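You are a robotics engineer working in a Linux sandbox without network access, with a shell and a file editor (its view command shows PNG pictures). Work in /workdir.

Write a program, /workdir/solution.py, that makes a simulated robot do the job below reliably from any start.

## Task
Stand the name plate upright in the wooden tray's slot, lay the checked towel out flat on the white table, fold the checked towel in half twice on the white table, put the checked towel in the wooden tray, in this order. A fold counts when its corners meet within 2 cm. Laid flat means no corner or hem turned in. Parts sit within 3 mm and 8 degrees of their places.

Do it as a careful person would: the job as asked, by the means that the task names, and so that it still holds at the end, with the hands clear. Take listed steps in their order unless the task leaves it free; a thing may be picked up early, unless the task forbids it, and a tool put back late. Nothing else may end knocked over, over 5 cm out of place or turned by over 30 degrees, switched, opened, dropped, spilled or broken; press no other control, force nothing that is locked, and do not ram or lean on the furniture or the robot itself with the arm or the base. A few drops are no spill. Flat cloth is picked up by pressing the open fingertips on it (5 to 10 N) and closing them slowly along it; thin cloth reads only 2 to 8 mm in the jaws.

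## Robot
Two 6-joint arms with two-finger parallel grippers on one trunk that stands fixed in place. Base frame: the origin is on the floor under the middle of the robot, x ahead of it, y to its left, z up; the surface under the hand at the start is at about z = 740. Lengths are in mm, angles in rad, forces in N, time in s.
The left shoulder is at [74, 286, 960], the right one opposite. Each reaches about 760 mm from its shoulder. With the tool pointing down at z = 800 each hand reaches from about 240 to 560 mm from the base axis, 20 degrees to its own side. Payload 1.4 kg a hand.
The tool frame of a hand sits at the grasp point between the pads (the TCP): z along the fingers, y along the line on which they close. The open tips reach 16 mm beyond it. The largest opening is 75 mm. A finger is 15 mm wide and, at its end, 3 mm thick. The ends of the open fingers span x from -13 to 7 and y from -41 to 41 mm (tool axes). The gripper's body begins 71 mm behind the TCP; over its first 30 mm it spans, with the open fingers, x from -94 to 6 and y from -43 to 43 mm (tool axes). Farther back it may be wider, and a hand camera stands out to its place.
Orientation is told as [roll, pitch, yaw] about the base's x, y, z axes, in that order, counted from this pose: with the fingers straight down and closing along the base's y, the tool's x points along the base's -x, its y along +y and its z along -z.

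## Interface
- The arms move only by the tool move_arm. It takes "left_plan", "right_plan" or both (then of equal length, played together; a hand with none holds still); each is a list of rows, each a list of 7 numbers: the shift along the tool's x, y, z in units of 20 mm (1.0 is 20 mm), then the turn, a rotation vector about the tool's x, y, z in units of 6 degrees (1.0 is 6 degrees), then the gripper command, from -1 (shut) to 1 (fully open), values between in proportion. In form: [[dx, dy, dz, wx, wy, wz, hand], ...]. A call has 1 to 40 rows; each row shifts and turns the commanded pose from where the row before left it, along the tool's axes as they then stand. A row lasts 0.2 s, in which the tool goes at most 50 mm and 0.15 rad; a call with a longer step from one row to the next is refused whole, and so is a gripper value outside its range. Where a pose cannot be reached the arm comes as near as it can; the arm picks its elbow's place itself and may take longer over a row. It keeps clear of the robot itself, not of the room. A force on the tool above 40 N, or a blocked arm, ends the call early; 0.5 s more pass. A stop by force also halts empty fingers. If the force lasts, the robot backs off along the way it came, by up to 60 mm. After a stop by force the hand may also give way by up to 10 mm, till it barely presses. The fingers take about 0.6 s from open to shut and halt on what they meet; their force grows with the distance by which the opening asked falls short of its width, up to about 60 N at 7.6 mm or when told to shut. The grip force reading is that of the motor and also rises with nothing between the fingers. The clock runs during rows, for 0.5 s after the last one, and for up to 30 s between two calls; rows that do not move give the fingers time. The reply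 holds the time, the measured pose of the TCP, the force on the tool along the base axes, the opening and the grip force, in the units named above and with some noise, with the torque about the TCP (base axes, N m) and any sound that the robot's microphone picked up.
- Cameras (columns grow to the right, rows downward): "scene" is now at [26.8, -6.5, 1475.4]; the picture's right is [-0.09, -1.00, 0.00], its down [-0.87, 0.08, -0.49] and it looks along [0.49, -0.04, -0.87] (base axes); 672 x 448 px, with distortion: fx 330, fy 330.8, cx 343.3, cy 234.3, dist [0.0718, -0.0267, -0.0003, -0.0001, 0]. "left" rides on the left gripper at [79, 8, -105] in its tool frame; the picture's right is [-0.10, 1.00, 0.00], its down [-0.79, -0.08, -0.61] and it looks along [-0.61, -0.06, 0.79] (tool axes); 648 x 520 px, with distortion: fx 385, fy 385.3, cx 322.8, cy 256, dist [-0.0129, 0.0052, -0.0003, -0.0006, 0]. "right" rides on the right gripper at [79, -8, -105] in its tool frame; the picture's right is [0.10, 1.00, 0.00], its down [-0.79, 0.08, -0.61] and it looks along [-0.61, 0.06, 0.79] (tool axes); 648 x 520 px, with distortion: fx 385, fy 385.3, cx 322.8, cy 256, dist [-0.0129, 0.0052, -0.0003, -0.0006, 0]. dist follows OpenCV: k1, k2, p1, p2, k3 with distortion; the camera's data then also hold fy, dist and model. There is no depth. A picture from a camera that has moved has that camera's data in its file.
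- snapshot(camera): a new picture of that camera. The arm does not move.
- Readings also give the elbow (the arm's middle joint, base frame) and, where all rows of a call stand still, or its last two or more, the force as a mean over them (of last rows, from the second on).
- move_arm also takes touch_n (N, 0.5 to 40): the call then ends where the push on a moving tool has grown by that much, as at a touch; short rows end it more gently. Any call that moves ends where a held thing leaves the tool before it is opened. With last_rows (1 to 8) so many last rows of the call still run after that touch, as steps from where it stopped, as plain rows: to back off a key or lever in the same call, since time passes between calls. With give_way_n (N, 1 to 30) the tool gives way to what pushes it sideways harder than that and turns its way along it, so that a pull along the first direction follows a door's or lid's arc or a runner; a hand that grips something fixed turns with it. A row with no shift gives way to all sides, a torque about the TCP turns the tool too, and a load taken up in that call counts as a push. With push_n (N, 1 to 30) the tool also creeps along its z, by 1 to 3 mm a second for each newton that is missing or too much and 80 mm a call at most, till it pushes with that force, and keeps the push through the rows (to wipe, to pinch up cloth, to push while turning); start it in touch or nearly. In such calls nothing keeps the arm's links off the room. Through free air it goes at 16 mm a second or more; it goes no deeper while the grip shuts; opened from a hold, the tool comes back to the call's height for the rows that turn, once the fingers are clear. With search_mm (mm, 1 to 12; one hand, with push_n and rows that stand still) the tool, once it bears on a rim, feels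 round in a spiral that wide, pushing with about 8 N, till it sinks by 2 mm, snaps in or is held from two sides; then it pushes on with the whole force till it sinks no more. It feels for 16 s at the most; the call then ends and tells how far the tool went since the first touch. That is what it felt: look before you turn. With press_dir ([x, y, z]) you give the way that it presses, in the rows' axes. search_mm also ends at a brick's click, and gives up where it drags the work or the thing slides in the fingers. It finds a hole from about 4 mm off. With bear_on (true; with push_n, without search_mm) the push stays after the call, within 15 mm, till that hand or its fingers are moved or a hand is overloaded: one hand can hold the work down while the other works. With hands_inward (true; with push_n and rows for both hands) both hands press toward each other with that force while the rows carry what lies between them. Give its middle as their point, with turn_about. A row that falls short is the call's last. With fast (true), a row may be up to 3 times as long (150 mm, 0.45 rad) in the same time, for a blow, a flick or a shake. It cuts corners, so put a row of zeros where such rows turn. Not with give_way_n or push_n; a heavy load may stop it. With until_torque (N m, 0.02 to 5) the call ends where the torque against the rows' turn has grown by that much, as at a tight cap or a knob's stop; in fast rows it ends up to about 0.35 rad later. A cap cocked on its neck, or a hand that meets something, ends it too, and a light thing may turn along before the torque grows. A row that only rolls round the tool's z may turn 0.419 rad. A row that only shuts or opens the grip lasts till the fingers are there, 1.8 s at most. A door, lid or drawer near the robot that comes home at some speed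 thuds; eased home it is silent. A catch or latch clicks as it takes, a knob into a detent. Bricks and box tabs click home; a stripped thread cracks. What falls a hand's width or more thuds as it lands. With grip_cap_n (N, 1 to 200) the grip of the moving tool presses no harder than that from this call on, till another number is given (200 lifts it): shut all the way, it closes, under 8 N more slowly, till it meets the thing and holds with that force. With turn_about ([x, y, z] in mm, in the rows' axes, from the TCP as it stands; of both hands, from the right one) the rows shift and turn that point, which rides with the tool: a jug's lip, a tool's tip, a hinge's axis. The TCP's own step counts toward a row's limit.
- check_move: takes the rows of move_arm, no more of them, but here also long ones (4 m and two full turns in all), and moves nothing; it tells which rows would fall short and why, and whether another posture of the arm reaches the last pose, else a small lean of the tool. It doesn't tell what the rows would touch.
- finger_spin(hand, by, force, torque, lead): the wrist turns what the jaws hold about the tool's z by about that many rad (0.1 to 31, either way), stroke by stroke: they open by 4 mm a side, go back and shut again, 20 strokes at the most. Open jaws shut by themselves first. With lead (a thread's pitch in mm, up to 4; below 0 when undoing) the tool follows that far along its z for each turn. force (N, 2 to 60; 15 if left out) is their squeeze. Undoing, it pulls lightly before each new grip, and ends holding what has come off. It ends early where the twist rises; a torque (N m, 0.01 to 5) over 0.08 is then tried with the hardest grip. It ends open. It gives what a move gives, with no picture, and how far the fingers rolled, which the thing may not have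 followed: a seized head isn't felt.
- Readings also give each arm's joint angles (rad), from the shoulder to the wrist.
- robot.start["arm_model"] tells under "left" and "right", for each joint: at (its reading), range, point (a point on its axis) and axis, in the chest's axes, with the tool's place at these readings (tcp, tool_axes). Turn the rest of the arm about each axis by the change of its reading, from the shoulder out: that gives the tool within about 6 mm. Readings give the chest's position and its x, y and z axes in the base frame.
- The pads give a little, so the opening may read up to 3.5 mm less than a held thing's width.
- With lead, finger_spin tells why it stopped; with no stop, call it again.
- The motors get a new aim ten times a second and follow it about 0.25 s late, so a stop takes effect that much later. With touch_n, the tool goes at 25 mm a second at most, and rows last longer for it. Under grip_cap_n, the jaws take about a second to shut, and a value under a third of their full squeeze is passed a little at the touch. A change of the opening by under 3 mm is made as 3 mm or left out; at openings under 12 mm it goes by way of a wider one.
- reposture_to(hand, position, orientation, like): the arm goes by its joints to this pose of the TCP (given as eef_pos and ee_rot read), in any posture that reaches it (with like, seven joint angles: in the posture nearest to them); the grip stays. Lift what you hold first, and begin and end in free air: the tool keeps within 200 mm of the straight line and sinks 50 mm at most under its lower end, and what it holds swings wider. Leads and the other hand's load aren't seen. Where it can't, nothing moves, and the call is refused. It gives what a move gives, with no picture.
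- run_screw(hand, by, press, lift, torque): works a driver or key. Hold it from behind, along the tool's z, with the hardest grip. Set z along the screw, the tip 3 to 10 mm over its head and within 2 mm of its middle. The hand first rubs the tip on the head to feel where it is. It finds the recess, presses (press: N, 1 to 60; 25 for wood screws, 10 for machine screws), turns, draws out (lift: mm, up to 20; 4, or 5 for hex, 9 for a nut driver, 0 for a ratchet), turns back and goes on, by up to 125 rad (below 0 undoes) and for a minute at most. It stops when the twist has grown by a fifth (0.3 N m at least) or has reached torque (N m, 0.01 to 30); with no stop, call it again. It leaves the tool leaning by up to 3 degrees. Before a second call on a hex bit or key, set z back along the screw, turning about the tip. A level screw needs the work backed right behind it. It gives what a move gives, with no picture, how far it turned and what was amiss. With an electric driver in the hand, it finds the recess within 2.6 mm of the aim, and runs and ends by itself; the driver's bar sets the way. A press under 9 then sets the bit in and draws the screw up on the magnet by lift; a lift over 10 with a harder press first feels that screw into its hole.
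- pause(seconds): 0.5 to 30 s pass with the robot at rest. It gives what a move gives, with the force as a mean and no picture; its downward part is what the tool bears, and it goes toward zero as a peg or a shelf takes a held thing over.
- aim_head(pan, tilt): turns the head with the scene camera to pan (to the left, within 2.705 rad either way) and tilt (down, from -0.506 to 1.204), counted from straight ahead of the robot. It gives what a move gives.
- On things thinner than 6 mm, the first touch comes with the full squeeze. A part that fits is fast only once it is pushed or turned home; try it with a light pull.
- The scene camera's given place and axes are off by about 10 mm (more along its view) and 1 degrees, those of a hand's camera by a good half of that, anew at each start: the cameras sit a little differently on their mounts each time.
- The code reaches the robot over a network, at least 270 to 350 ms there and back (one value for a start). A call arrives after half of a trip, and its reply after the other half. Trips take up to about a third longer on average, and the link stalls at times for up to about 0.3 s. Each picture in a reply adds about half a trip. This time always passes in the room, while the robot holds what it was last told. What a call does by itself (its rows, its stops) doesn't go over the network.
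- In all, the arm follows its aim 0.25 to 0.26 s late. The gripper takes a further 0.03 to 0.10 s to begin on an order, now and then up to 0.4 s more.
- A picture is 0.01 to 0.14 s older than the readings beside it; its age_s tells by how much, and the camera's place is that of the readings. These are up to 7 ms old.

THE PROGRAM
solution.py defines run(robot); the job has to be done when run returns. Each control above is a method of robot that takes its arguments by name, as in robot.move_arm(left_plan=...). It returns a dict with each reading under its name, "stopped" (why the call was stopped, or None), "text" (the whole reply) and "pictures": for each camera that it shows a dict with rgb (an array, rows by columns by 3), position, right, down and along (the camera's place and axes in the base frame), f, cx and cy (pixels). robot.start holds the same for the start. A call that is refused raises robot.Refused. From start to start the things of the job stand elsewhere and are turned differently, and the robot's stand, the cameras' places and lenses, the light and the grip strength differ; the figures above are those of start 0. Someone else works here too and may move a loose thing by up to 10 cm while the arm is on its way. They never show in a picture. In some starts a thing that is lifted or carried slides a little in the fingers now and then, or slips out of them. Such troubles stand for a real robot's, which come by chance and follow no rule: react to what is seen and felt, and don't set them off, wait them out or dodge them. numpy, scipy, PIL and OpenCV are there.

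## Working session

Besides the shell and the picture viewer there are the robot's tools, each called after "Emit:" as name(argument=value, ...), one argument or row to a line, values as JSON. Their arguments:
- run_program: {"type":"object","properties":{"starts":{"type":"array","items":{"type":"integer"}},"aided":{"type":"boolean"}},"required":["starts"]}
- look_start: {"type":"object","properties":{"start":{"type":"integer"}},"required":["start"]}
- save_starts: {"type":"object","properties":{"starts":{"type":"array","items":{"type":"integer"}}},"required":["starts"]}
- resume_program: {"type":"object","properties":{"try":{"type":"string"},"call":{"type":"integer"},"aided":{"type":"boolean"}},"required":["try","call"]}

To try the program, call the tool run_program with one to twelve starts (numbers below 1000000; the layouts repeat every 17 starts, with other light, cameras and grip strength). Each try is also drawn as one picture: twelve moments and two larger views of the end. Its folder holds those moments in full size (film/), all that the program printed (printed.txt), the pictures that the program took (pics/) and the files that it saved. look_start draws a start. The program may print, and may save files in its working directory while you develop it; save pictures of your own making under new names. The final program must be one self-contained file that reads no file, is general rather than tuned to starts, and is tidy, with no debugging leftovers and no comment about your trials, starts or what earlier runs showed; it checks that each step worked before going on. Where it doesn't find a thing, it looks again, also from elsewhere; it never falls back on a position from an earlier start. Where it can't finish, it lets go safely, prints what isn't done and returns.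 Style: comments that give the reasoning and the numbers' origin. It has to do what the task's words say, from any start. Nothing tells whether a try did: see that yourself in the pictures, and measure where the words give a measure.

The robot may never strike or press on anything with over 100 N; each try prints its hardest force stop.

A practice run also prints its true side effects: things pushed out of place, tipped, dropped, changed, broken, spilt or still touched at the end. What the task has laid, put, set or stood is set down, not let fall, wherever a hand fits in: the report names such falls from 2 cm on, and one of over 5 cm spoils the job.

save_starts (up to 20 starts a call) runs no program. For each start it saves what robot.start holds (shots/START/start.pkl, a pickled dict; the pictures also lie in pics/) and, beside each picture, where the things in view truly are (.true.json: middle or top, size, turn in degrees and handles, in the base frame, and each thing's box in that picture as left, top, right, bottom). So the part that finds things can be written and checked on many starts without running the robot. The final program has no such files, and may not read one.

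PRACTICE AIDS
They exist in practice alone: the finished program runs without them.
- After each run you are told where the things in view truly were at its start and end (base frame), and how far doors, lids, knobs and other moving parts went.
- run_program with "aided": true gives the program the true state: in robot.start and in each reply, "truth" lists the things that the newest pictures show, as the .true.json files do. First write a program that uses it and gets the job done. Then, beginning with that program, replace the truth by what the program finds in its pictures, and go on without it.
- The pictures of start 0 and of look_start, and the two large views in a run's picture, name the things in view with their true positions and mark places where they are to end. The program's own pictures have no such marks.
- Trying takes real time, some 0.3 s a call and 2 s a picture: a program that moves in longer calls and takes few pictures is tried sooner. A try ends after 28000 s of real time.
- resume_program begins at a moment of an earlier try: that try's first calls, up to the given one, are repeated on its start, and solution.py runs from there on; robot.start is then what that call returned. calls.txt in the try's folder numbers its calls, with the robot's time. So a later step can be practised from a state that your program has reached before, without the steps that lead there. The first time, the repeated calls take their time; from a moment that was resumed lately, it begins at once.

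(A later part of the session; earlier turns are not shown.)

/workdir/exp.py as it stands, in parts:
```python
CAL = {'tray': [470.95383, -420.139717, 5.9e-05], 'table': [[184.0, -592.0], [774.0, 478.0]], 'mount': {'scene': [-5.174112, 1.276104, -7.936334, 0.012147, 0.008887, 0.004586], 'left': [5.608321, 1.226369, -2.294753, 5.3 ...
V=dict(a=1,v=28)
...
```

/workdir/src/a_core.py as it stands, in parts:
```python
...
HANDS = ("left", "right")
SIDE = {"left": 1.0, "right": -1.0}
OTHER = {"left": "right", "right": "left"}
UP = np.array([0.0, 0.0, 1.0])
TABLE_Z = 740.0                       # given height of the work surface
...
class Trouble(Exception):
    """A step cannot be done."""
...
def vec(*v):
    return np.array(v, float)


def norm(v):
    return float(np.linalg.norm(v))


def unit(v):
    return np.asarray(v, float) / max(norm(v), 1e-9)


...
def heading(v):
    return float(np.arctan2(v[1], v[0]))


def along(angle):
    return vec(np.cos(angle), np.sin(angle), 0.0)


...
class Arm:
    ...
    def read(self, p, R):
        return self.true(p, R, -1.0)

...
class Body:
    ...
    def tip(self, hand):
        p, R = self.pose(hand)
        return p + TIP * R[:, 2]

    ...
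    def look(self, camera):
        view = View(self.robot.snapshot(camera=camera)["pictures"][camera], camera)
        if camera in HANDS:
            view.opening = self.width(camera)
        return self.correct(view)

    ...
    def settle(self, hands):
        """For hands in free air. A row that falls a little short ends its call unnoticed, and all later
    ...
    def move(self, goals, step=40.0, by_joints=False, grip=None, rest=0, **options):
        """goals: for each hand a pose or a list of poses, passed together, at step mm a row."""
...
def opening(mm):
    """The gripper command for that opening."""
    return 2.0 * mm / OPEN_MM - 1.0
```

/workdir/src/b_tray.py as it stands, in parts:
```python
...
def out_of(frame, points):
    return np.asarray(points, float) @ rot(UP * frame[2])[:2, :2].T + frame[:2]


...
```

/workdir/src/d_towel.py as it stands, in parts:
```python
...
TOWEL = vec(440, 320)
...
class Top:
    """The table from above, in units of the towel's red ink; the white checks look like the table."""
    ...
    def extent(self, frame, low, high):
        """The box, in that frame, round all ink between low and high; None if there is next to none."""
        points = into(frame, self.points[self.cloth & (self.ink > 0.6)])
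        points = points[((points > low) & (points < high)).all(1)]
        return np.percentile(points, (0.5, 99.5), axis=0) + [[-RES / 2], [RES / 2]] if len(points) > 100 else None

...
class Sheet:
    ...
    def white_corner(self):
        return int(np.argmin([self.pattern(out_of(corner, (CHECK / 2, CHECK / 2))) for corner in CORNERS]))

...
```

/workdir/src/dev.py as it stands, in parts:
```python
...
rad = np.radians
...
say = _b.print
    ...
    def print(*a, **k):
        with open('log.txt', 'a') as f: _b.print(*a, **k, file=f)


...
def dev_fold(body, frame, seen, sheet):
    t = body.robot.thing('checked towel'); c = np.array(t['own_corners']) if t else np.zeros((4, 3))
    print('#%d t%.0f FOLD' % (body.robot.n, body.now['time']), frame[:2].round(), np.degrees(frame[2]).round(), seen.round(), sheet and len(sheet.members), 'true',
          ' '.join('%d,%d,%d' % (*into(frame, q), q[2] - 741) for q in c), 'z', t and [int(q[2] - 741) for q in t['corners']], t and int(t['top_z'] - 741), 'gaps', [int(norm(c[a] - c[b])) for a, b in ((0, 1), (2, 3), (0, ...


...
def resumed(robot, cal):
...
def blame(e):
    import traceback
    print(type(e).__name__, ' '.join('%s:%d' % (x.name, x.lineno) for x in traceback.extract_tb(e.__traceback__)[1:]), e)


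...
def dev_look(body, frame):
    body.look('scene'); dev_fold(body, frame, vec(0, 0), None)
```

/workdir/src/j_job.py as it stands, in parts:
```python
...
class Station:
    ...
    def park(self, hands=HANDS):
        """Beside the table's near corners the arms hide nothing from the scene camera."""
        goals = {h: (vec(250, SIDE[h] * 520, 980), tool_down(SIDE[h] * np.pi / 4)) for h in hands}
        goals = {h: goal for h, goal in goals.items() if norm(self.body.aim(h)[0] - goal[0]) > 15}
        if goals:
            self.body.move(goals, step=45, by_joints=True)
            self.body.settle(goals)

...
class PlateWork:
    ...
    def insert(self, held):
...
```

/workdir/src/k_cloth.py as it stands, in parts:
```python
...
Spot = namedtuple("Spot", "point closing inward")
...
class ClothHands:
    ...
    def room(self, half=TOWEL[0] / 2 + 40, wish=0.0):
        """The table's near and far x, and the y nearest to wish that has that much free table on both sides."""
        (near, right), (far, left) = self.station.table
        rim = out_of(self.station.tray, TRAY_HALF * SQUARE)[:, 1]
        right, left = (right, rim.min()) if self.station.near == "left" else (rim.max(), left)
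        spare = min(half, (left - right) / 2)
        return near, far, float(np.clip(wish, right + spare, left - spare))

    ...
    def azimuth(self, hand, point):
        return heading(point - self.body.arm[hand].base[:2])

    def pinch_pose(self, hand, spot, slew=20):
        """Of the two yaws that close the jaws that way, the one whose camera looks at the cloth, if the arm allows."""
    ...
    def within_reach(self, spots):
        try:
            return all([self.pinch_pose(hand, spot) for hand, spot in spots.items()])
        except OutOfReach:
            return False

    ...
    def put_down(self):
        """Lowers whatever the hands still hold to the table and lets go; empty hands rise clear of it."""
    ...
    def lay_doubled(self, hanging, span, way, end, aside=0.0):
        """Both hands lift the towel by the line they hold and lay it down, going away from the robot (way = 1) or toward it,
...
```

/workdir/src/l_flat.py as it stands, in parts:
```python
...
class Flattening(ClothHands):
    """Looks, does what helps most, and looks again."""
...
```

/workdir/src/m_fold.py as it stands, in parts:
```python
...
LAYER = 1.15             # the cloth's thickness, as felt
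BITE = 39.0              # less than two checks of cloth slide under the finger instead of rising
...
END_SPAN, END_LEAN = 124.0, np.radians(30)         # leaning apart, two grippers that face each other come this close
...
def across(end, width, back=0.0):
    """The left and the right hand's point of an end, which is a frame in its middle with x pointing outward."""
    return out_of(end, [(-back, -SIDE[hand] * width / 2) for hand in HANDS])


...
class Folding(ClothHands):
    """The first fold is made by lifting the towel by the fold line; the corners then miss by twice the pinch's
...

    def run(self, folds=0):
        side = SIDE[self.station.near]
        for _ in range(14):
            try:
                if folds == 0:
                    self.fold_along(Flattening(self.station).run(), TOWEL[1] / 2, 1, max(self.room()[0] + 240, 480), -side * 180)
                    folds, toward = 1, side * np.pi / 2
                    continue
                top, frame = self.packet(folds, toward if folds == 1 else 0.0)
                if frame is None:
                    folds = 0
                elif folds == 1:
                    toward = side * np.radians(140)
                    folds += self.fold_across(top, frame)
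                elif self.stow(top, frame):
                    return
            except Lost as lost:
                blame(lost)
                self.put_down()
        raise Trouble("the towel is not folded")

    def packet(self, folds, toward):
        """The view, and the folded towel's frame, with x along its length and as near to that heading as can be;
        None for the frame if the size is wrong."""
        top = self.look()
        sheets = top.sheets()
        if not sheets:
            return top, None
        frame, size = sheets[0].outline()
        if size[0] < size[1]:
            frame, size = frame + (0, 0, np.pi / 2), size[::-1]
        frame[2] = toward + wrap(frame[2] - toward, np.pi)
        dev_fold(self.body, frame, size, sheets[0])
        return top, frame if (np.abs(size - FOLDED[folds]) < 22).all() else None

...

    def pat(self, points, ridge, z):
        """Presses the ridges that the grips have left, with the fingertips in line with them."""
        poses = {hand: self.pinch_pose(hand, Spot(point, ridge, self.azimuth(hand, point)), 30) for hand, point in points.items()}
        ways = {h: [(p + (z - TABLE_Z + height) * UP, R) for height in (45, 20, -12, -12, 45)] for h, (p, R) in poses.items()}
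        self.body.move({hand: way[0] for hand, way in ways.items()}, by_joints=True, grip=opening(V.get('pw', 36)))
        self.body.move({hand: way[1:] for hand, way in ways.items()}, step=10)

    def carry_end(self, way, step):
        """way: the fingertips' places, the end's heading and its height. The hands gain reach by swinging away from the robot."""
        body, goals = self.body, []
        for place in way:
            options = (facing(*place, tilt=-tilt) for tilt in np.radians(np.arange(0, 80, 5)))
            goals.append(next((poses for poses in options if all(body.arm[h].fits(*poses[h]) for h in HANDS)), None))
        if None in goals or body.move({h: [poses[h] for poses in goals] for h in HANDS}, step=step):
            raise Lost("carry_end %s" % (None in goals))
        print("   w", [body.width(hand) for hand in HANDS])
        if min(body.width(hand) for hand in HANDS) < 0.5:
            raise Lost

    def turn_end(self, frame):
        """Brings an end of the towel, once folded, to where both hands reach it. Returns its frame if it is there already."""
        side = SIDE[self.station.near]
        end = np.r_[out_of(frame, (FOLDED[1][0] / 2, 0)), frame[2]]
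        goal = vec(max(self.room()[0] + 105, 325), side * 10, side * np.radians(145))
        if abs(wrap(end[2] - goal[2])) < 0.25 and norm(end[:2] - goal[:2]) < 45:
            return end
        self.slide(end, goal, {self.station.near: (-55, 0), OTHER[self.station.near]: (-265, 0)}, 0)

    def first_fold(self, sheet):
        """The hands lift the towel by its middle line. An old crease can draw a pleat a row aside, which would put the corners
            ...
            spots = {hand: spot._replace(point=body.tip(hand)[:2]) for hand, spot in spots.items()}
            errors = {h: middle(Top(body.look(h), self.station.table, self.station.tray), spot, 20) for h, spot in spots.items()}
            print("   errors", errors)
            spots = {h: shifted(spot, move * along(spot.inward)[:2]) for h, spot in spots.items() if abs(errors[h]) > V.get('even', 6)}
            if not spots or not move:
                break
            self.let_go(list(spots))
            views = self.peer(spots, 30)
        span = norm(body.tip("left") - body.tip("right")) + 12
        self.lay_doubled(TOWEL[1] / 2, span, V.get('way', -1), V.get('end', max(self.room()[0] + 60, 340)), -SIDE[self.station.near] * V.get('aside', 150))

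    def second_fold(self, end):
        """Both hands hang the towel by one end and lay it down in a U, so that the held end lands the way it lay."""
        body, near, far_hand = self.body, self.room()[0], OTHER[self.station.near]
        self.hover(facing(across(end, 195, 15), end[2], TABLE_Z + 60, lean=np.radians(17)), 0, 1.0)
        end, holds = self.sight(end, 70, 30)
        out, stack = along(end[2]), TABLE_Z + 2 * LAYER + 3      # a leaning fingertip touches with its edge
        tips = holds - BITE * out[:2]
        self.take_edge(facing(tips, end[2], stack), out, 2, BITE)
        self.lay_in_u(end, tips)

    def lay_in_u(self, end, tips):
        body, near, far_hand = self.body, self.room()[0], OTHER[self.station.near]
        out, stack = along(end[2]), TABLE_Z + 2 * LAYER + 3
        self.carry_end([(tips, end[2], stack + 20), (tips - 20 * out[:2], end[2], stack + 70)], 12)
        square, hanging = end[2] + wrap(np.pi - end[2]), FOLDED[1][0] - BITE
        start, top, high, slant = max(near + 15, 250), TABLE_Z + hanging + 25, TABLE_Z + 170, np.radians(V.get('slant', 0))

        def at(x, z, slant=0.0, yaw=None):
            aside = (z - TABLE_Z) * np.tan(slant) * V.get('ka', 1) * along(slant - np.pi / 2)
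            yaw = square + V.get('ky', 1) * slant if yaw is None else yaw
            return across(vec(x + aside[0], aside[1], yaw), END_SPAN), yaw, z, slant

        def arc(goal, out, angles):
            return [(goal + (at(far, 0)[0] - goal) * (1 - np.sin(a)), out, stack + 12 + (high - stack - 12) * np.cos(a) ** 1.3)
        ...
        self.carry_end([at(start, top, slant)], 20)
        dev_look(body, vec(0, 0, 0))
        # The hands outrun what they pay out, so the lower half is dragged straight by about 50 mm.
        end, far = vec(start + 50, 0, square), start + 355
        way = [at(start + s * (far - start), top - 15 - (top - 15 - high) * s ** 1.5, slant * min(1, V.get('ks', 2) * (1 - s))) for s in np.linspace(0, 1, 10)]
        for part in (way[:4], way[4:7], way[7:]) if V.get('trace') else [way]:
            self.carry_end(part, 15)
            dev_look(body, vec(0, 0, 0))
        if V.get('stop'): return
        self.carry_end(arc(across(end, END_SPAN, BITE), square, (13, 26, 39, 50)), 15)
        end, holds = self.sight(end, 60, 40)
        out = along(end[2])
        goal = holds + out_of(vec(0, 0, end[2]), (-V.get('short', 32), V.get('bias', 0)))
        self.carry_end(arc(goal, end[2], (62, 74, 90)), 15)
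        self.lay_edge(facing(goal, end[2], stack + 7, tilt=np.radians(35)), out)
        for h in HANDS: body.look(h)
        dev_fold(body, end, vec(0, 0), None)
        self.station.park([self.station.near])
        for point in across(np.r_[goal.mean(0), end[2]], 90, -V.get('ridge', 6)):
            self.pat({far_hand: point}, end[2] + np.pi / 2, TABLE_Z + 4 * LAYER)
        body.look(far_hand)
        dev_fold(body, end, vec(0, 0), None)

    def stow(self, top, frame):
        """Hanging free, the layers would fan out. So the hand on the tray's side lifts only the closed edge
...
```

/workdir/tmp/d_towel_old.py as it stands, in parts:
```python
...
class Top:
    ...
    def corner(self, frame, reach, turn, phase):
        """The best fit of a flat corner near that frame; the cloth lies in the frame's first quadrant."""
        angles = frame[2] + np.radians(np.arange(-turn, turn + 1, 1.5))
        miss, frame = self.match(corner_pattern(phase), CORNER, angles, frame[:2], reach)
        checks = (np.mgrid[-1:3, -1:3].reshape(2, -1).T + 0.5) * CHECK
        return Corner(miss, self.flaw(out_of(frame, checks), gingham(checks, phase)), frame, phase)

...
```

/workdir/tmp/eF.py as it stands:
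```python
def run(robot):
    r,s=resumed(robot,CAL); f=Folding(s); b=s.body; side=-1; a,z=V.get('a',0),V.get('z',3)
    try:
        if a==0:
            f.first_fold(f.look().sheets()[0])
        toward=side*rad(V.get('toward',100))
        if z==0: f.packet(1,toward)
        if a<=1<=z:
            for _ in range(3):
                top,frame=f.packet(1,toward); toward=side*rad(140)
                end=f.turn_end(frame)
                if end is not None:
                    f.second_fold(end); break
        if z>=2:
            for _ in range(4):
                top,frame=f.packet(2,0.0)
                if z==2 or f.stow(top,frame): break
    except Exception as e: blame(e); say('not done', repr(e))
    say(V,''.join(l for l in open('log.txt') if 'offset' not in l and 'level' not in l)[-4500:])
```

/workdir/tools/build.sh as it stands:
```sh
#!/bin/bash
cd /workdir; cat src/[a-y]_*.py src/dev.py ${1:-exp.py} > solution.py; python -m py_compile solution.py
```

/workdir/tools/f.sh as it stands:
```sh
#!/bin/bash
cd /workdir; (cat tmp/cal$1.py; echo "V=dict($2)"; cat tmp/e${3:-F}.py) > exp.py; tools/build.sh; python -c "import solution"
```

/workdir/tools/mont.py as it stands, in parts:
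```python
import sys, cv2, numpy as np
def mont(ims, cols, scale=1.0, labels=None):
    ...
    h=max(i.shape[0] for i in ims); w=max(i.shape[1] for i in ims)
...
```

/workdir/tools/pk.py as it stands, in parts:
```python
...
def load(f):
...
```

```bash
cd /workdir && cat tools/crop.py; cat tools/pk.py | head -30; ls runs/117_start5/*.pkl; python - <<'E'
import sys; sys.path.insert(0,'/workdir/tools')
from pk import *
import glob
fs=sorted(glob.glob('runs/117_start5/s*_scene.pkl'))
ims=[load(f)['pic']['rgb'][110:310,110:350,::-1].copy() for f in fs]
a=mont(ims,3,2.2,[f[-14:-4] for f in fs])
fs=sorted(glob.glob('runs/117_start5/s*_left.pkl'))
b=mont([load(f)['pic']['rgb'][:,:,::-1].copy() for f in fs],4,0.6,[f[-14:-4] for f in fs])
cv2.imwrite('tmp/a.png',a); cv2.imwrite('tmp/b.png',b)
E
```

```text
"""crop.py out cols scale files: the region round the fingertips of hand pictures"""
import sys; sys.path.insert(0,'/workdir/tools')
from pk import *
out,cols,scale=sys.argv[1],int(sys.argv[2]),float(sys.argv[3]); fs=[f for f in sys.argv[4:] if 'scene' not in f]
cv2.imwrite(out,mont([load(f)['pic']['rgb'][40:340,170:490,::-1].copy() for f in fs],cols,scale,[f[5:8]+f[-15:-4] for f in fs]))
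import sys,pickle,glob,cv2,numpy as np
sys.path.insert(0,'/workdir/tools')
from mont import mont
def load(f):
    r=pickle.load(open(f,'rb')); r['pic']['rgb']=cv2.imdecode(np.frombuffer(r['png'],np.uint8),1)[:,:,::-1].copy(); return r
def thing(r,name):
    for t in r['truth'] or []:
        if t['name']==name: return t
if __name__=='__main__':
    out,cols,scale=sys.argv[1],int(sys.argv[2]),float(sys.argv[3]); fs=sys.argv[4:]
    cv2.imwrite(out,mont([load(f)['pic']['rgb'][:,:,::-1].copy() for f in fs],cols,scale,[f[5:][-34:-4] for f in fs]))
runs/117_start5/cal.pkl
runs/117_start5/s007_left.pkl
runs/117_start5/s009_left.pkl
runs/117_start5/s011_left.pkl
runs/117_start5/s012_scene.pkl
runs/117_start5/s014_left.pkl
runs/117_start5/s015_scene.pkl
runs/117_start5/s017_left.pkl
runs/117_start5/s018_scene.pkl
runs/117_start5/s020_left.pkl
runs/117_start5/s021_scene.pkl
runs/117_start5/s023_left.pkl
runs/117_start5/s024_scene.pkl
runs/117_start5/s027_left.pkl
runs/117_start5/s029_scene.pkl
```

View /workdir/tmp/a.png

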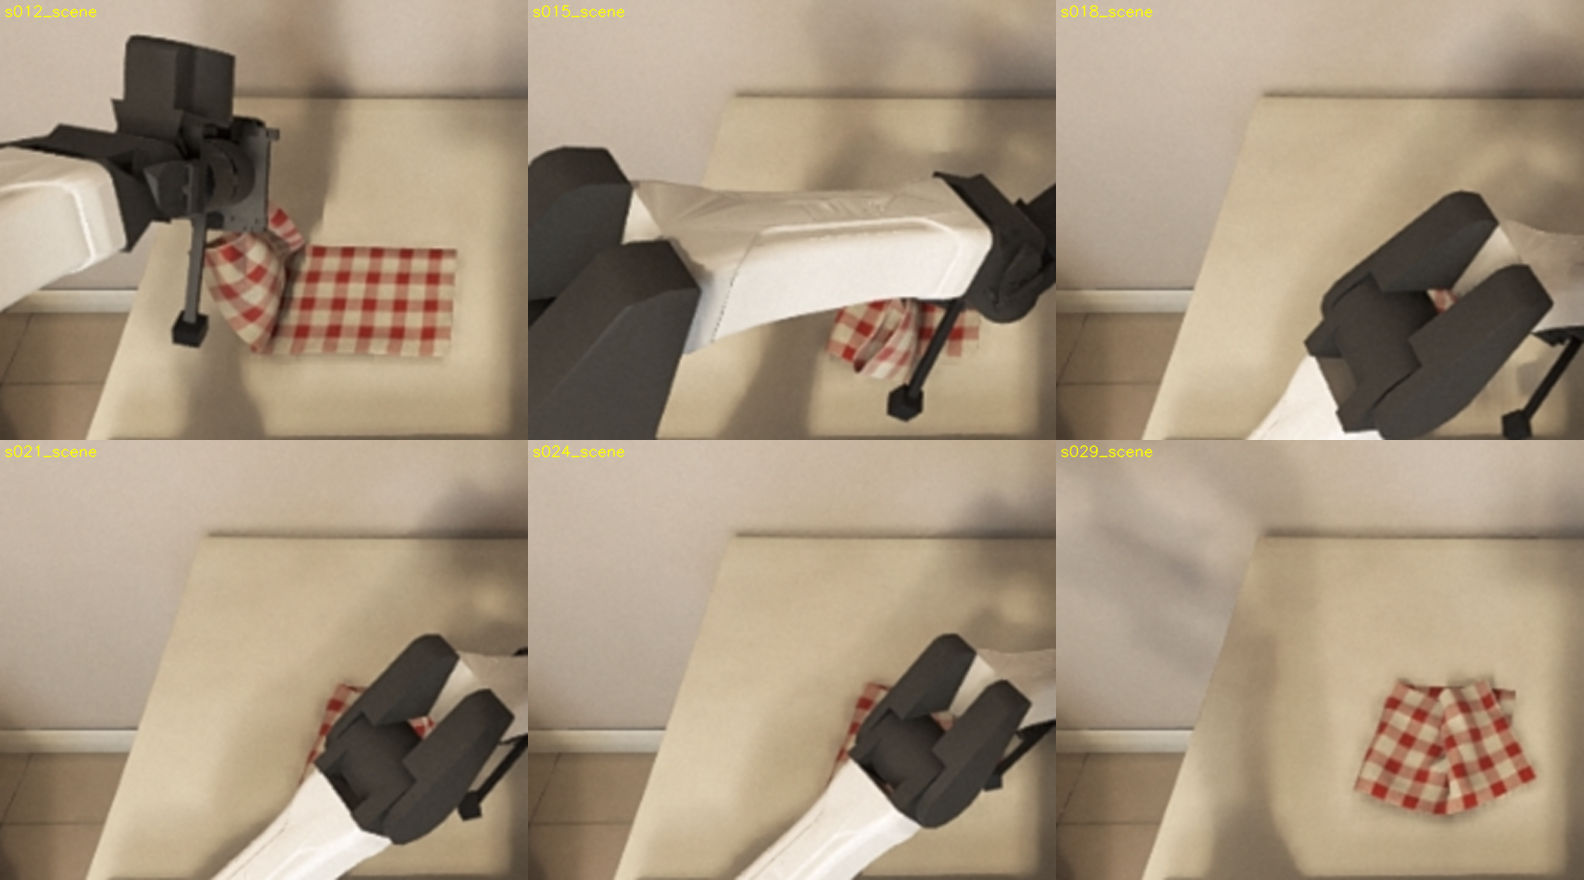

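View /workdir/tmp/b.png

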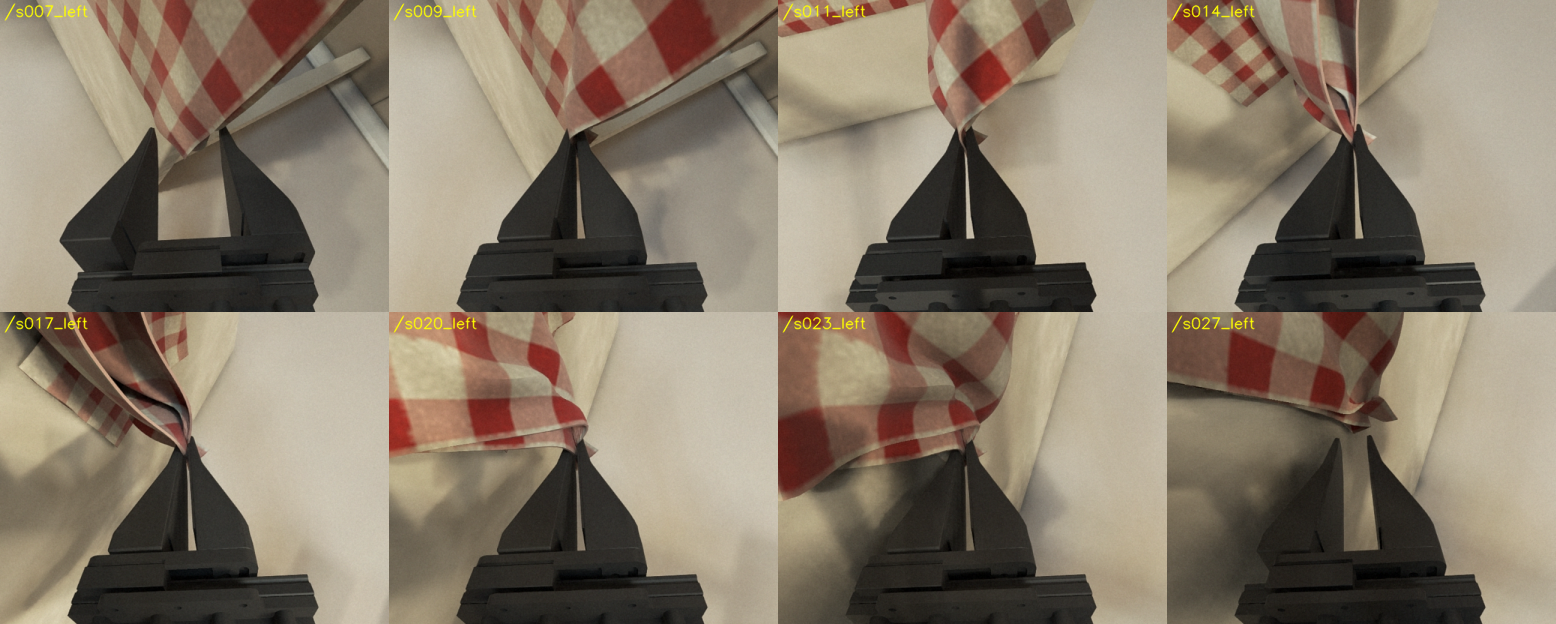

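```bash
cd /workdir && python - <<'E'
s=open('src/m_fold.py').read()
s=s.replace("""        side = SIDE[self.station.near]
        end = np.r_""","""        hand = V.get('hand', self.station.near); side = SIDE[hand]
        end = np.r_""")
s=s.replace("{self.station.near: (-55, 0), OTHER[self.station.near]: (-265, 0)}","{hand: (-55, 0), OTHER[hand]: (-265, 0)}")
open('src/m_fold.py','w').write(s)
s=open('tmp/eF.py').read()
s=s.replace("side=-1;","side=SIDE[V.get('hand','right')];")
open('tmp/eF.py','w').write(s)
E
tools/f.sh 57_5 "a=1,z=1,hand='left',toward=90" F
```

```text
(no output)
```

Emit:
resume_program(
  try="109_start5",
  call=149,
  aided=true,
)

```text
start 5: the program ran to its end; ended at 422 s after 38 calls; force stops 0; side effects: none; picture: runs/118_start5/film.png
truly, at the start (base frame, mm): name plate middle [238.0, -357.0, 768.0], turned -58.0 degrees; checked towel middle [447.0, 238.0, 759.0], its own corners [[408.0, 245.0, 741.0], [339.0, 164.0, 770.0], [445.0, 144.0, 741.0], [608.0, 287.0, 741.0]], 30% lying open; white table top [480.0, -55.0, 740.0], turned -90.0 degrees; linen tray top [470.0, -420.0, 746.0], turned -90.0 degrees; wooden tray middle [461.0, -420.0, 755.0], turned -90.0 degrees
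truly, at the end (base frame, mm): name plate middle [238.0, -357.0, 768.0], turned -58.0 degrees; checked towel middle [402.0, 10.0, 744.0], its own corners [[306.0, 90.0, 741.0], [295.0, 80.0, 741.0], [295.0, 77.0, 743.0], [298.0, 82.0, 744.0]], 26% lying open; white table top [480.0, -55.0, 740.0], turned -90.0 degrees; linen tray top [470.0, -420.0, 746.0], turned -90.0 degrees; wooden tray middle [461.0, -420.0, 755.0], turned -90.0 degrees
{'a': 1, 'z': 1, 'hand': 'left', 'toward': 90} #2 t330 FOLD [446. 153.] 90.0 [436. 159.] 44 true -220,-70,2 -219,-69,0 217,-67,0 212,-68,3 z [0, 10, 4, 2] 10 gaps [2, 5, 433, 437, 438, 432]
#8 t352 FOLD [ 506. -111.] 145.0 [435. 159.] 44 true -214,-76,2 -213,-74,0 219,-68,0 214,-70,2 z [0, 6, 0, 2] 6 gaps [3, 5, 428, 432, 434, 427]
   end [-5.6  5.6] [ -3.5 155.8] [ 2.6 -2.8] [371.   70.9] [284.9 -59.1]
   end [0.  0.2] [ -2.9 156.2] [ 3.  -2.6] [371.   70.9] [284.7 -59.3]
#11 t359 FOLD [328.   6.] 145.0 [ -3. 156.] None true -427,-81,2 -426,-79,0 6,-74,0 1,-76,2 z [0, 6, 0, 2] 6 gaps [3, 5, 428, 432, 434, 427]
   miss [ 1.9 -2.4]
#17 edge [('l', 6.6, array([ 1.6, -2.3,  0.8])), ('r', 3.1, array([ 1.4, -1.6, -1.9]))]
   w [3.1, 3.1]
   w [3.1, 3.1]
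   w [3.1, 3.1]
#21 t381 FOLD [0. 0.] 0.0 [0. 0.] None true 278,79,19 251,76,11 249,71,418 246,72,424 z [19, 434, 433, 30] 439 gaps [28, 6, 406, 407, 400, 413]
   w [3.1, 3.1]
#23 t389 FOLD [0. 0.] 0.0 [0. 0.] None true 309,91,0 297,80,0 601,71,166 599,72,172 z [0, 0, 172, 156] 187 gaps [16, 6, 337, 346, 336, 347]
   w [3.1, 3.1]
   end [  6.1 -10.4] [  0.7 149.9] [ 1.5 -3.4] [295.7  85.4] [292.5 -64.4]
   end [ 0.3 -0.1] [  1.1 149.9] [ 2.1 -2.3] [295.7  85.5] [291.9 -64.4]
#26 t393 FOLD [294.  11.] 179.0 [  1. 150.] None true -13,-80,0 -1,-69,0 -108,-63,99 -108,-63,107 z [0, 0, 15, 4] 123 gaps [16, 8, 143, 145, 137, 150]
   w [3.1, 3.1]
   laid [array([ 1.9, -0.2,  6.3]), array([ 7.5, -1.2,  3.8])]
#32 t403 FOLD [294.  11.] 179.0 [0. 0.] None true -11,-79,0 0,-68,0 -2,-65,2 -5,-66,5 z [15, 0, 0, 11] 25 gaps [16, 4, 15, 4, 16, 8]
#38 t421 FOLD [294.  11.] 179.0 [0. 0.] None true -10,-79,0 0,-69,0 0,-66,2 -2,-71,3 z [15, 0, 0, 11] 16 gaps [14, 5, 11, 3, 17, 4]
```

```bash
cd /workdir && sed -n 150,175p runs/118_start5/calls.txt | cut -c1-150
```

```text
150 329.7 s pause
151 330.0 s snapshot
152 336.4 s move_arm
153 339.1 s move_arm
154 346.3 s move_arm
155 348.4 s move_arm
156 352.5 s move_arm
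157 352.8 s snapshot
158 358.6 s move_arm
159 358.9 s snapshot
160 359.5 s snapshot
161 361.6 s move_arm
162 363.9 s move_arm
163 365.1 s move_arm
164 366.3 s move_arm
165 367.5 s move_arm
166 370.8 s move_arm
167 373.4 s move_arm
168 378.3 s move_arm
169 380.7 s move_arm
170 381.0 s snapshot
171 388.9 s move_arm
172 389.2 s snapshot
173 393.2 s move_arm
174 393.6 s snapshot
175 394.2 s snapshot
```

```bash
cd /workdir && cat tmp/eF2.py; python - <<'E'
s=open('src/m_fold.py').read()
a=s.index("        start, top, high, slant = max(near")
b=s.index("        if V.get('stop'): return")
s=s[:a]+"""        start, top, high, slant = V.get('start', 240), TABLE_Z + hanging + 25, TABLE_Z + 170, np.radians(V.get('slant', 0))

        def at(x, z, slant=0.0, yaw=0.0):
            return across(vec(x, 0, square + yaw), END_SPAN), square + yaw, z, slant

        def arc(goal, out, angles):
            return [(goal + (at(far, 0)[0] - goal) * (1 - np.sin(a)), out, stack + 12 + (high - stack - 12) * np.cos(a) ** 1.3)
                    for a in np.radians(angles)]

        self.carry_end([at(430, 950), at(400, top, slant)], 20)
        self.carry_end([at(start, top, slant)], 20)
        dev_look(body, vec(0, 0, 0))
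        # The hands outrun what they pay out, so the lower half is dragged straight by about 50 mm.
        far = V.get('far', 655)
        end, brush = vec(far - 305, 0, square), V.get('brush', 120)
        way = [at(start + s * brush, top - 12 - V.get('dip', 45) * s, slant) for s in (0, 0.33, 0.67, 1)]
        way += [at(start + brush + s * (far - start - brush), top - 57 - (top - 57 - high) * s ** V.get('e', 1.2), slant * (1 - s)) for s in np.linspace(0, 1, 7)[1:]]
        for part in (way[:2], way[2:3], way[3:4], way[4:6], way[6:8], way[8:]) if V.get('trace') else [way]:
            self.carry_end(part, 15)
            dev_look(body, vec(0, 0, 0))
"""+s[b:]
open('src/m_fold.py','w').write(s)
E
cat > tmp/eF2.py <<'E'
def run(robot):
    r,s=resumed(robot,CAL); f=Folding(s); b=s.body
    try:
        tips=np.array([b.tip(h)[:2] for h in HANDS]); out=heading(tips[0]-tips[1])+np.pi/2
        for h in HANDS: b.grip[h]=-1.0; f.holds[h]=0.0
        end=np.r_[tips.mean(0)+BITE*along(out)[:2],out]
        f.lay_in_u(end,across(end,END_SPAN,BITE))
    except Exception as e: blame(e); say('not done', repr(e))
    say(V,''.join(l for l in open('log.txt') if 'offset' not in l and 'level' not in l and 'FOLD' in l)[-4500:])
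E
tools/f.sh 57_5 "trace=1,stop=1" F2
```

```text
def run(robot):
    r,s=resumed(robot,CAL); f=Folding(s); b=s.body
    try:
        tips=np.array([b.tip(h)[:2] for h in HANDS]); end=np.r_[tips.mean(0),heading(tips[0]-tips[1])+np.pi/2]
        f.lay_in_u(end,across(end,END_SPAN))
        if not V.get('stop'): f.packet(2,0.0)
    except Exception as e: blame(e); say('not done', repr(e))
    say(V,''.join(l for l in open('log.txt') if 'offset' not in l and 'level' not in l and 'FOLD [0' not in l and ' w [' not in l)[-4500:])
```

Emit:
resume_program(
  try="118_start5",
  call=166,
  aided=true,
)

```text
start 5: the program ran to its end; ended at 398 s after 17 calls; force stops 0; side effects: linen towel is still touched; picture: runs/119_start5/film.png
truly, at the start (base frame, mm): name plate middle [238.0, -357.0, 768.0], turned -58.0 degrees; checked towel middle [447.0, 238.0, 759.0], its own corners [[408.0, 245.0, 741.0], [339.0, 164.0, 770.0], [445.0, 144.0, 741.0], [608.0, 287.0, 741.0]], 30% lying open; white table top [480.0, -55.0, 740.0], turned -90.0 degrees; linen tray top [470.0, -420.0, 746.0], turned -90.0 degrees; wooden tray middle [461.0, -420.0, 755.0], turned -90.0 degrees
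truly, at the end (base frame, mm): name plate middle [238.0, -357.0, 768.0], turned -58.0 degrees; checked towel middle [522.0, 3.0, 784.0], its own corners [[367.0, 78.0, 741.0], [319.0, 69.0, 741.0], [649.0, 67.0, 889.0], [644.0, 66.0, 896.0]], 37% lying open; white table top [480.0, -55.0, 740.0], turned -90.0 degrees; wooden tray middle [461.0, -420.0, 755.0], turned -90.0 degrees
{'trace': 1, 'stop': 1} #5 t382 FOLD [0. 0.] 0.0 [0. 0.] None true 269,62,5 242,58,0 238,64,405 235,63,412 z [5, 420, 348, 8] 424 gaps [27, 7, 408, 405, 401, 412]
#7 t384 FOLD [0. 0.] 0.0 [0. 0.] None true 272,58,0 245,54,0 279,65,379 277,63,387 z [352, 8, 26, 0] 399 gaps [27, 8, 387, 380, 379, 388]
#9 t386 FOLD [0. 0.] 0.0 [0. 0.] None true 276,63,2 250,53,0 318,66,364 316,65,372 z [337, 6, 17, 258] 383 gaps [27, 8, 372, 370, 364, 378]
#11 t388 FOLD [0. 0.] 0.0 [0. 0.] None true 294,62,1 260,54,0 357,66,349 355,65,356 z [321, 7, 18, 242] 368 gaps [34, 7, 360, 362, 353, 368]
#13 t391 FOLD [0. 0.] 0.0 [0. 0.] None true 320,70,0 271,59,0 458,66,297 456,64,305 z [284, 0, 0, 279] 316 gaps [50, 8, 334, 351, 327, 356]
#15 t394 FOLD [0. 0.] 0.0 [0. 0.] None true 341,75,0 293,65,0 550,66,226 547,64,233 z [213, 0, 0, 206] 245 gaps [49, 7, 311, 342, 307, 344]
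#17 t397 FOLD [0. 0.] 0.0 [0. 0.] None true 367,78,0 319,69,0 649,67,148 644,66,155 z [137, 0, 0, 142] 167 gaps [48, 8, 317, 361, 318, 360]
```

```bash
cd /workdir && python - <<'E'
s=open('tmp/eF2.py').read()
s=s.replace("        f.lay_in_u(","        for h in HANDS: b.told[h]=(b.told[h][0]-13*UP,b.told[h][1])\n        f.lay_in_u(")
open('tmp/eF2.py','w').write(s)
E
tools/f.sh 57_5 "trace=1,stop=1,dip=40" F2
```

```text
(no output)
```

Emit:
resume_program(
  try="118_start5",
  call=166,
  aided=true,
)

```text
start 5: the program ran to its end; ended at 398 s after 17 calls; force stops 0; side effects: linen towel is still touched; picture: runs/120_start5/film.png
truly, at the start (base frame, mm): name plate middle [238.0, -357.0, 768.0], turned -58.0 degrees; checked towel middle [447.0, 238.0, 759.0], its own corners [[408.0, 245.0, 741.0], [339.0, 164.0, 770.0], [445.0, 144.0, 741.0], [608.0, 287.0, 741.0]], 30% lying open; white table top [480.0, -55.0, 740.0], turned -90.0 degrees; linen tray top [470.0, -420.0, 746.0], turned -90.0 degrees; wooden tray middle [461.0, -420.0, 755.0], turned -90.0 degrees
truly, at the end (base frame, mm): name plate middle [238.0, -357.0, 768.0], turned -58.0 degrees; checked towel middle [532.0, 3.0, 788.0], its own corners [[343.0, 82.0, 741.0], [333.0, 72.0, 741.0], [649.0, 67.0, 902.0], [644.0, 64.0, 911.0]], 37% lying open; white table top [480.0, -55.0, 740.0], turned -90.0 degrees; wooden tray middle [461.0, -420.0, 755.0], turned -90.0 degrees
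{'trace': 1, 'stop': 1, 'dip': 40} #5 t382 FOLD [0. 0.] 0.0 [0. 0.] None true 272,66,19 252,58,10 239,63,419 235,60,428 z [19, 434, 360, 21] 437 gaps [23, 10, 410, 409, 401, 418]
#7 t384 FOLD [0. 0.] 0.0 [0. 0.] None true 284,66,0 253,58,0 280,64,394 277,62,404 z [180, 25, 399, 21] 414 gaps [32, 10, 404, 394, 394, 404]
#9 t386 FOLD [0. 0.] 0.0 [0. 0.] None true 287,78,0 256,64,0 318,66,381 315,63,390 z [57, 0, 0, 39] 400 gaps [34, 9, 391, 386, 382, 394]
#11 t388 FOLD [0. 0.] 0.0 [0. 0.] None true 292,78,0 266,65,0 357,66,366 355,63,376 z [340, 0, 0, 117] 385 gaps [29, 10, 381, 377, 371, 386]
#13 t391 FOLD [0. 0.] 0.0 [0. 0.] None true 301,77,0 286,65,0 458,65,310 456,63,320 z [283, 0, 0, 310] 329 gaps [19, 10, 355, 354, 347, 362]
#15 t394 FOLD [0. 0.] 0.0 [0. 0.] None true 319,78,0 308,68,0 552,65,239 549,62,249 z [214, 0, 0, 237] 258 gaps [14, 10, 339, 341, 334, 346]
#17 t398 FOLD [0. 0.] 0.0 [0. 0.] None true 343,82,0 333,72,0 649,67,161 644,64,170 z [152, 0, 0, 144] 179 gaps [14, 10, 346, 354, 346, 354]
```

```bash
cd /workdir && cp -r src old/src_120 && python - <<'E'
s=open('src/m_fold.py').read()
a=s.index("    def run(self, folds=0):")
b=s.index("    def packet(")
s=s[:a]+'''    def run(self, folds=0, toward=0.0, way=1, last=3):
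        side = SIDE[self.station.near]
        for _ in range(14):
            try:
                if folds == 0:
                    way = self.first_fold(Flattening(self.station).run())
                    folds, toward = 1, side * np.pi / 2
                    continue
                top, frame = self.packet(folds, toward)
                if folds == last: return
                if frame is None:
                    folds = 0
                elif folds == 1:
                    toward, end = side * np.radians(140), self.turn_end(frame)
                    if end is not None:
                        self.second_fold(end, way)
                        folds, toward = 2, (1 - way) * np.pi / 2       # the closed edge is on the tray's side of this heading
                else:
                    toward = 0.0
                    if self.stow(top, frame):
                        return
            except Lost as lost:
                blame(lost)
                self.put_down()
        raise Trouble("the towel is not folded")

'''+s[b:]
a=s.index("    def pat(")
b=s.index("    def carry_end(")
s=s[:a]+'''    def pat(self, hand, points, ridge, layers):
        """Presses a ridge flat at these points, with the fingertips in line with it."""
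        way = []
        for point in points:
            p, R = self.pinch_pose(hand, Spot(point, ridge, self.azimuth(hand, point)), 30)
            way += [(p + (layers * LAYER + height) * UP, R) for height in (24, -12, -12, 24)]
        self.body.move({hand: (way[0][0] + 25 * UP, way[0][1])}, by_joints=True, grip=opening(32))
        self.body.settle([hand])
        self.body.move({hand: way + [(way[-1][0] + 25 * UP, way[-1][1])]}, step=12)

'''+s[b:]
a=s.index("        span = norm(body.tip(\"left\") - body.tip(\"right\")) + 12")
b=s.index("    def second_fold(")
s=s[:a]+'''        span, side = norm(body.tip("left") - body.tip("right")) + 12, SIDE[self.station.near]
        tips = np.array([corner.frame[:2] for corner in sheet.corners])
        run = tips[1] - tips[0]
        end = np.argsort(tips @ run * np.sign(run[1]) * side)[2:]
        way = 1 if (end[tips[end, 0].argmin()] - sheet.white_corner()) % 2 == 0 else -1
        print("   way", way)
        x = max(self.room()[0] + 225, 490) if way > 0 else max(self.room()[0] + 60, 360)
        self.lay_doubled(TOWEL[1] / 2, span, way, x, -side * V.get('aside', 150))
        if V.get('iron', 1): self.crease(along((1 - way) * np.pi / 2))
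        return way

    def crease(self, out):
        """A fold that isn't pressed opens while it hangs, and its upper layer then lands 10 mm short."""
        body, ends, hand = self.body, {}, OTHER[self.station.near]
        dev_fold(body, vec(0, 0, 0), vec(0, 0), None)
        for h in HANDS:
            frame = np.r_[body.tip(h)[:2], heading(out)]
            box = Top(body.look(h), self.station.table, self.station.tray).extent(frame, (-110, -35), (30, 35))
            if box is None:
                return
            ends[h] = out_of(frame, (box[1, 0] - 13, 0))
        dev_fold(body, vec(0, 0, 0), np.r_[ends['left'], ends['right']], None)
        self.station.park([self.station.near])
        run = unit(ends[self.station.near] - ends[hand])
        spots = [Spot(ends[hand] + (k * 72 - 8) * run, heading(run), 0.0) for k in range(6)]
        self.pat(hand, [spot.point for spot in spots if self.within_reach({hand: spot})], heading(run), 2)

'''+s[b:]
s=s.replace("def second_fold(self, end):","def second_fold(self, end, way=1):").replace("self.lay_in_u(end, tips)","self.lay_in_u(end, tips, way)").replace("def lay_in_u(self, end, tips):","def lay_in_u(self, end, tips, closed=1):")
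s=s.replace("V.get('start', 240)","max(240, near + 5)").replace("V.get('dip', 45)","V.get('dip', 40)")
s=s.replace("(-V.get('short', 32), V.get('bias', 0))","(-V.get('short', 32), SIDE[self.station.near] * closed * V.get('bias', 3))")
a=s.index("        for point in across(np.r_[goal.mean(0)")
b=s.index("        body.look(far_hand)")
s=s[:a]+"        self.pat(far_hand, across(np.r_[goal.mean(0), end[2]], 90, -V.get('ridge', 6)), end[2] + np.pi / 2, 4)\n"+s[b:]
s=s.replace("        hand = V.get('hand', self.station.near); side = SIDE[hand]\n","        hand, side = self.station.near, SIDE[self.station.near]\n")
open('src/m_fold.py','w').write(s)
E
cat > tmp/eF.py <<'E'
def run(robot):
    r,s=resumed(robot,CAL); f=Folding(s); b=s.body
    try: f.run(V.get('a',0),rad(V.get('toward',0)),V.get('way',1),V.get('z',3))
    except Exception as e: blame(e); say('not done', repr(e))
    say(V,''.join(l for l in open('log.txt') if 'offset' not in l and 'level' not in l)[-5500:])
E
sed -n '/    def run(self/,/^    def [a-z_]*(self/p' src/l_flat.py; grep -n "def park" -A22 src/j_job.py; tools/f.sh 57_5 "z=3" F
```

```text
    def run(self):
        self.before, self.stalls, fetched = np.inf, 0, False       # before: the faults before the last pass
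        self.cornered = set()                                      # the hands whose last grip was on a true corner
        for _ in range(30):
            top = self.look()
            sheets = top.sheets()
            dev_state(self.body, sheets)
            try:
                if not top.cloth.any():
                    raise Lost
                if sheets and self.stalls < 2 and (result := self.improve(sheets, fetched)):
                    if result == "flat":
                        return sheets[0]
                else:
                    self.before, self.stalls = np.inf, 0
                    self.open_up(top, sheets, fetched)
                fetched = False
            except OutOfReach as lost:
                blame(lost)
                self.put_down()
                self.stalls += fetched
                fetched = True
                self.fetch(self.look())
            except Lost as lost:
                blame(lost)
                self.put_down()
                self.stalls += 1
        raise Trouble("the towel does not lie flat")

    def improve(self, sheets, fetched):
16:    def park(self, hands=HANDS):
17-        """Beside the table's near corners the arms hide nothing from the scene camera."""
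18-        goals = {h: (vec(250, SIDE[h] * 520, 980), tool_down(SIDE[h] * np.pi / 4)) for h in hands}
19-        goals = {h: goal for h, goal in goals.items() if norm(self.body.aim(h)[0] - goal[0]) > 15}
20-        if goals:
21-            self.body.move(goals, step=45, by_joints=True)
22-            self.body.settle(goals)
23-
24-    def hand_view(self, hand, tip, yaw, lean=0.0):
25-        pose = self.body.arm[hand].reach(tip, np.radians(yaw), np.radians(lean))
26-        if pose is None:
27-            return None
28-        self.body.move({hand: pose}, step=45, by_joints=True, grip=1.0)
29-        return self.body.look(hand)
30-
31-    def head_view(self, pan=0.0):
32-        self.robot.aim_head(pan=float(pan), tilt=HEAD_TILT)
33-        return self.body.look("scene")
34-
35-    def find_tray(self):
36-        """With the head straight first, then turned to either side."""
37-        for pan in (0.0, -0.6, 0.6, -0.3):
38-            view = self.head_view(pan)
```

Emit:
resume_program(
  try="057_start5",
  call=123,
  aided=true,
)

```text
start 5: the program ran to its end; ended at 526 s after 107 calls; force stops 0; side effects: none; picture: runs/121_start5/film.png
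truly, at the start (base frame, mm): name plate middle [238.0, -357.0, 768.0], turned -58.0 degrees; checked towel middle [447.0, 238.0, 759.0], its own corners [[408.0, 245.0, 741.0], [339.0, 164.0, 770.0], [445.0, 144.0, 741.0], [608.0, 287.0, 741.0]], 30% lying open; white table top [480.0, -55.0, 740.0], turned -90.0 degrees; linen tray top [470.0, -420.0, 746.0], turned -90.0 degrees; wooden tray middle [461.0, -420.0, 755.0], turned -90.0 degrees
truly, at the end (base frame, mm): name plate middle [238.0, -357.0, 768.0], turned -58.0 degrees; checked towel middle [466.0, -433.0, 752.0], its own corners [[368.0, -356.0, 748.0], [374.0, -350.0, 749.0], [380.0, -329.0, 747.0], [367.0, -362.0, 747.0]], 26% lying open; white table top [480.0, -55.0, 740.0], turned -90.0 degrees; linen tray top [470.0, -420.0, 746.0], turned -90.0 degrees; wooden tray middle [461.0, -420.0, 755.0], turned -90.0 degrees
382.8 -54.4]
   end [2.2 0.4] [ -6.9 146.6] [ 2.9 -1.3] [286.1  55.8] [380. -57.]
#50 t399 FOLD [333.  -1.] -143.0 [ -7. 147.] None true 4,-69,0 3,-74,1 -408,-110,3 -403,-107,0 z [3, 1, 13, 7] 25 gaps [5, 6, 410, 413, 415, 408]
   miss [-1.7 -4. ]
   miss [0.5 0.8]
#57 edge [('l', 5.5, array([-2.4,  0.5, -0.1])), ('r', 2.7, array([ 0. , -2.2,  0.3]))]
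   w [5.5, 2.7]
   w [5.1, 2.7]
   w [5.1, 2.7]
#61 t424 FOLD [0. 0.] 0.0 [0. 0.] None true 243,63,417 241,70,420 229,65,13 227,43,11 z [29, 19, 346, 405] 442 gaps [7, 22, 406, 407, 404, 410]
   w [5.1, 2.7]
#63 t432 FOLD [0. 0.] 0.0 [0. 0.] None true 652,62,163 651,69,167 347,72,0 342,47,3 z [152, 0, 15, 138] 187 gaps [8, 25, 349, 346, 345, 350]
   w [5.1, 2.3]
   end [11.3  7.7] [ 13.2 156. ] [3.2 4.5] [340.6  69.8] [337.9 -86.8]
   end [0.8 0.7] [ 15.9 156.8] [0.9 1. ] [339.8  69.6] [337.2 -88. ]
#66 t437 FOLD [339.  -9.] -175.0 [ 16. 157.] None true -118,-61,94 -118,-69,99 -15,-80,0 -8,-55,3 z [7, 0, 15, 5] 123 gaps [9, 25, 142, 143, 140, 147]
   w [5.1, 2.7]
   laid [array([ 1.5, -3.7,  3.4]), array([5.2, 0.9, 4.5])]
#72 t447 FOLD [339.  -9.] -175.0 [0. 0.] None true -14,-68,2 -14,-76,2 -12,-79,0 -4,-55,0 z [14, 0, 10, 15] 26 gaps [8, 25, 16, 4, 11, 23]
#76 t463 FOLD [339.  -9.] -175.0 [0. 0.] None true -6,-68,0 -8,-78,0 -12,-79,0 -4,-56,0 z [14, 0, 11, 15] 25 gaps [10, 24, 13, 4, 12, 23]
#78 t468 FOLD [453. -13.] -1.0 [215. 161.] 20 true -115,71,0 -114,81,0 -110,82,0 -115,58,0 z [14, 0, 11, 15] 25 gaps [10, 24, 13, 4, 12, 23]
#84 t487 FOLD [ 476. -166.] -1.0 [211. 164.] 20 true -113,74,0 -113,82,0 -108,85,0 -114,59,0 z [13, 0, 12, 15] 24 gaps [9, 25, 14, 5, 12, 23]
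#88 t492 FOLD [ 477. -241.] -91.0 [-1. 36.] None true -149,-115,0 -158,-115,0 -160,-110,0 -135,-116,0 z [13, 0, 12, 15] 24 gaps [9, 25, 14, 5, 12, 23]
   miss [-5.1]
   miss [-0.4]
#94 edge [('r', 7.8, array([ 7.2, -3.1,  0.4]))]
   left 0.07 w 3.1
#96 t507 FOLD [ 477. -241.] -91.0 [0. 0.] None true -153,-110,1 -161,-105,2 -166,-106,0 -141,-112,0 z [0, 30, 30, 13] 71 gaps [9, 25, 12, 5, 13, 21]
#99 t511 FOLD [ 470. -422.] -0.0 [0. 0.] None true -93,184,1 -87,190,2 -88,205,0 -97,174,1 z [0, 25, 42, 17] 90 gaps [8, 32, 10, 15, 21, 18]
#101 t514 FOLD [ 470. -422.] -0.0 [0. 0.] None true -92,143,9 -86,147,8 -85,169,0 -95,141,11 z [0, 8, 27, 35] 80 gaps [7, 31, 4, 23, 28, 11]
   laid [array([-0.1,  8.3,  7.4])]
#107 t525 FOLD [ 470. -422.] -0.0 [0. 0.] None true -102,65,7 -96,71,8 -90,92,6 -103,59,6 z [6, 8, 9, 17] 37 gaps [8, 35, 6, 21, 29, 14]
```

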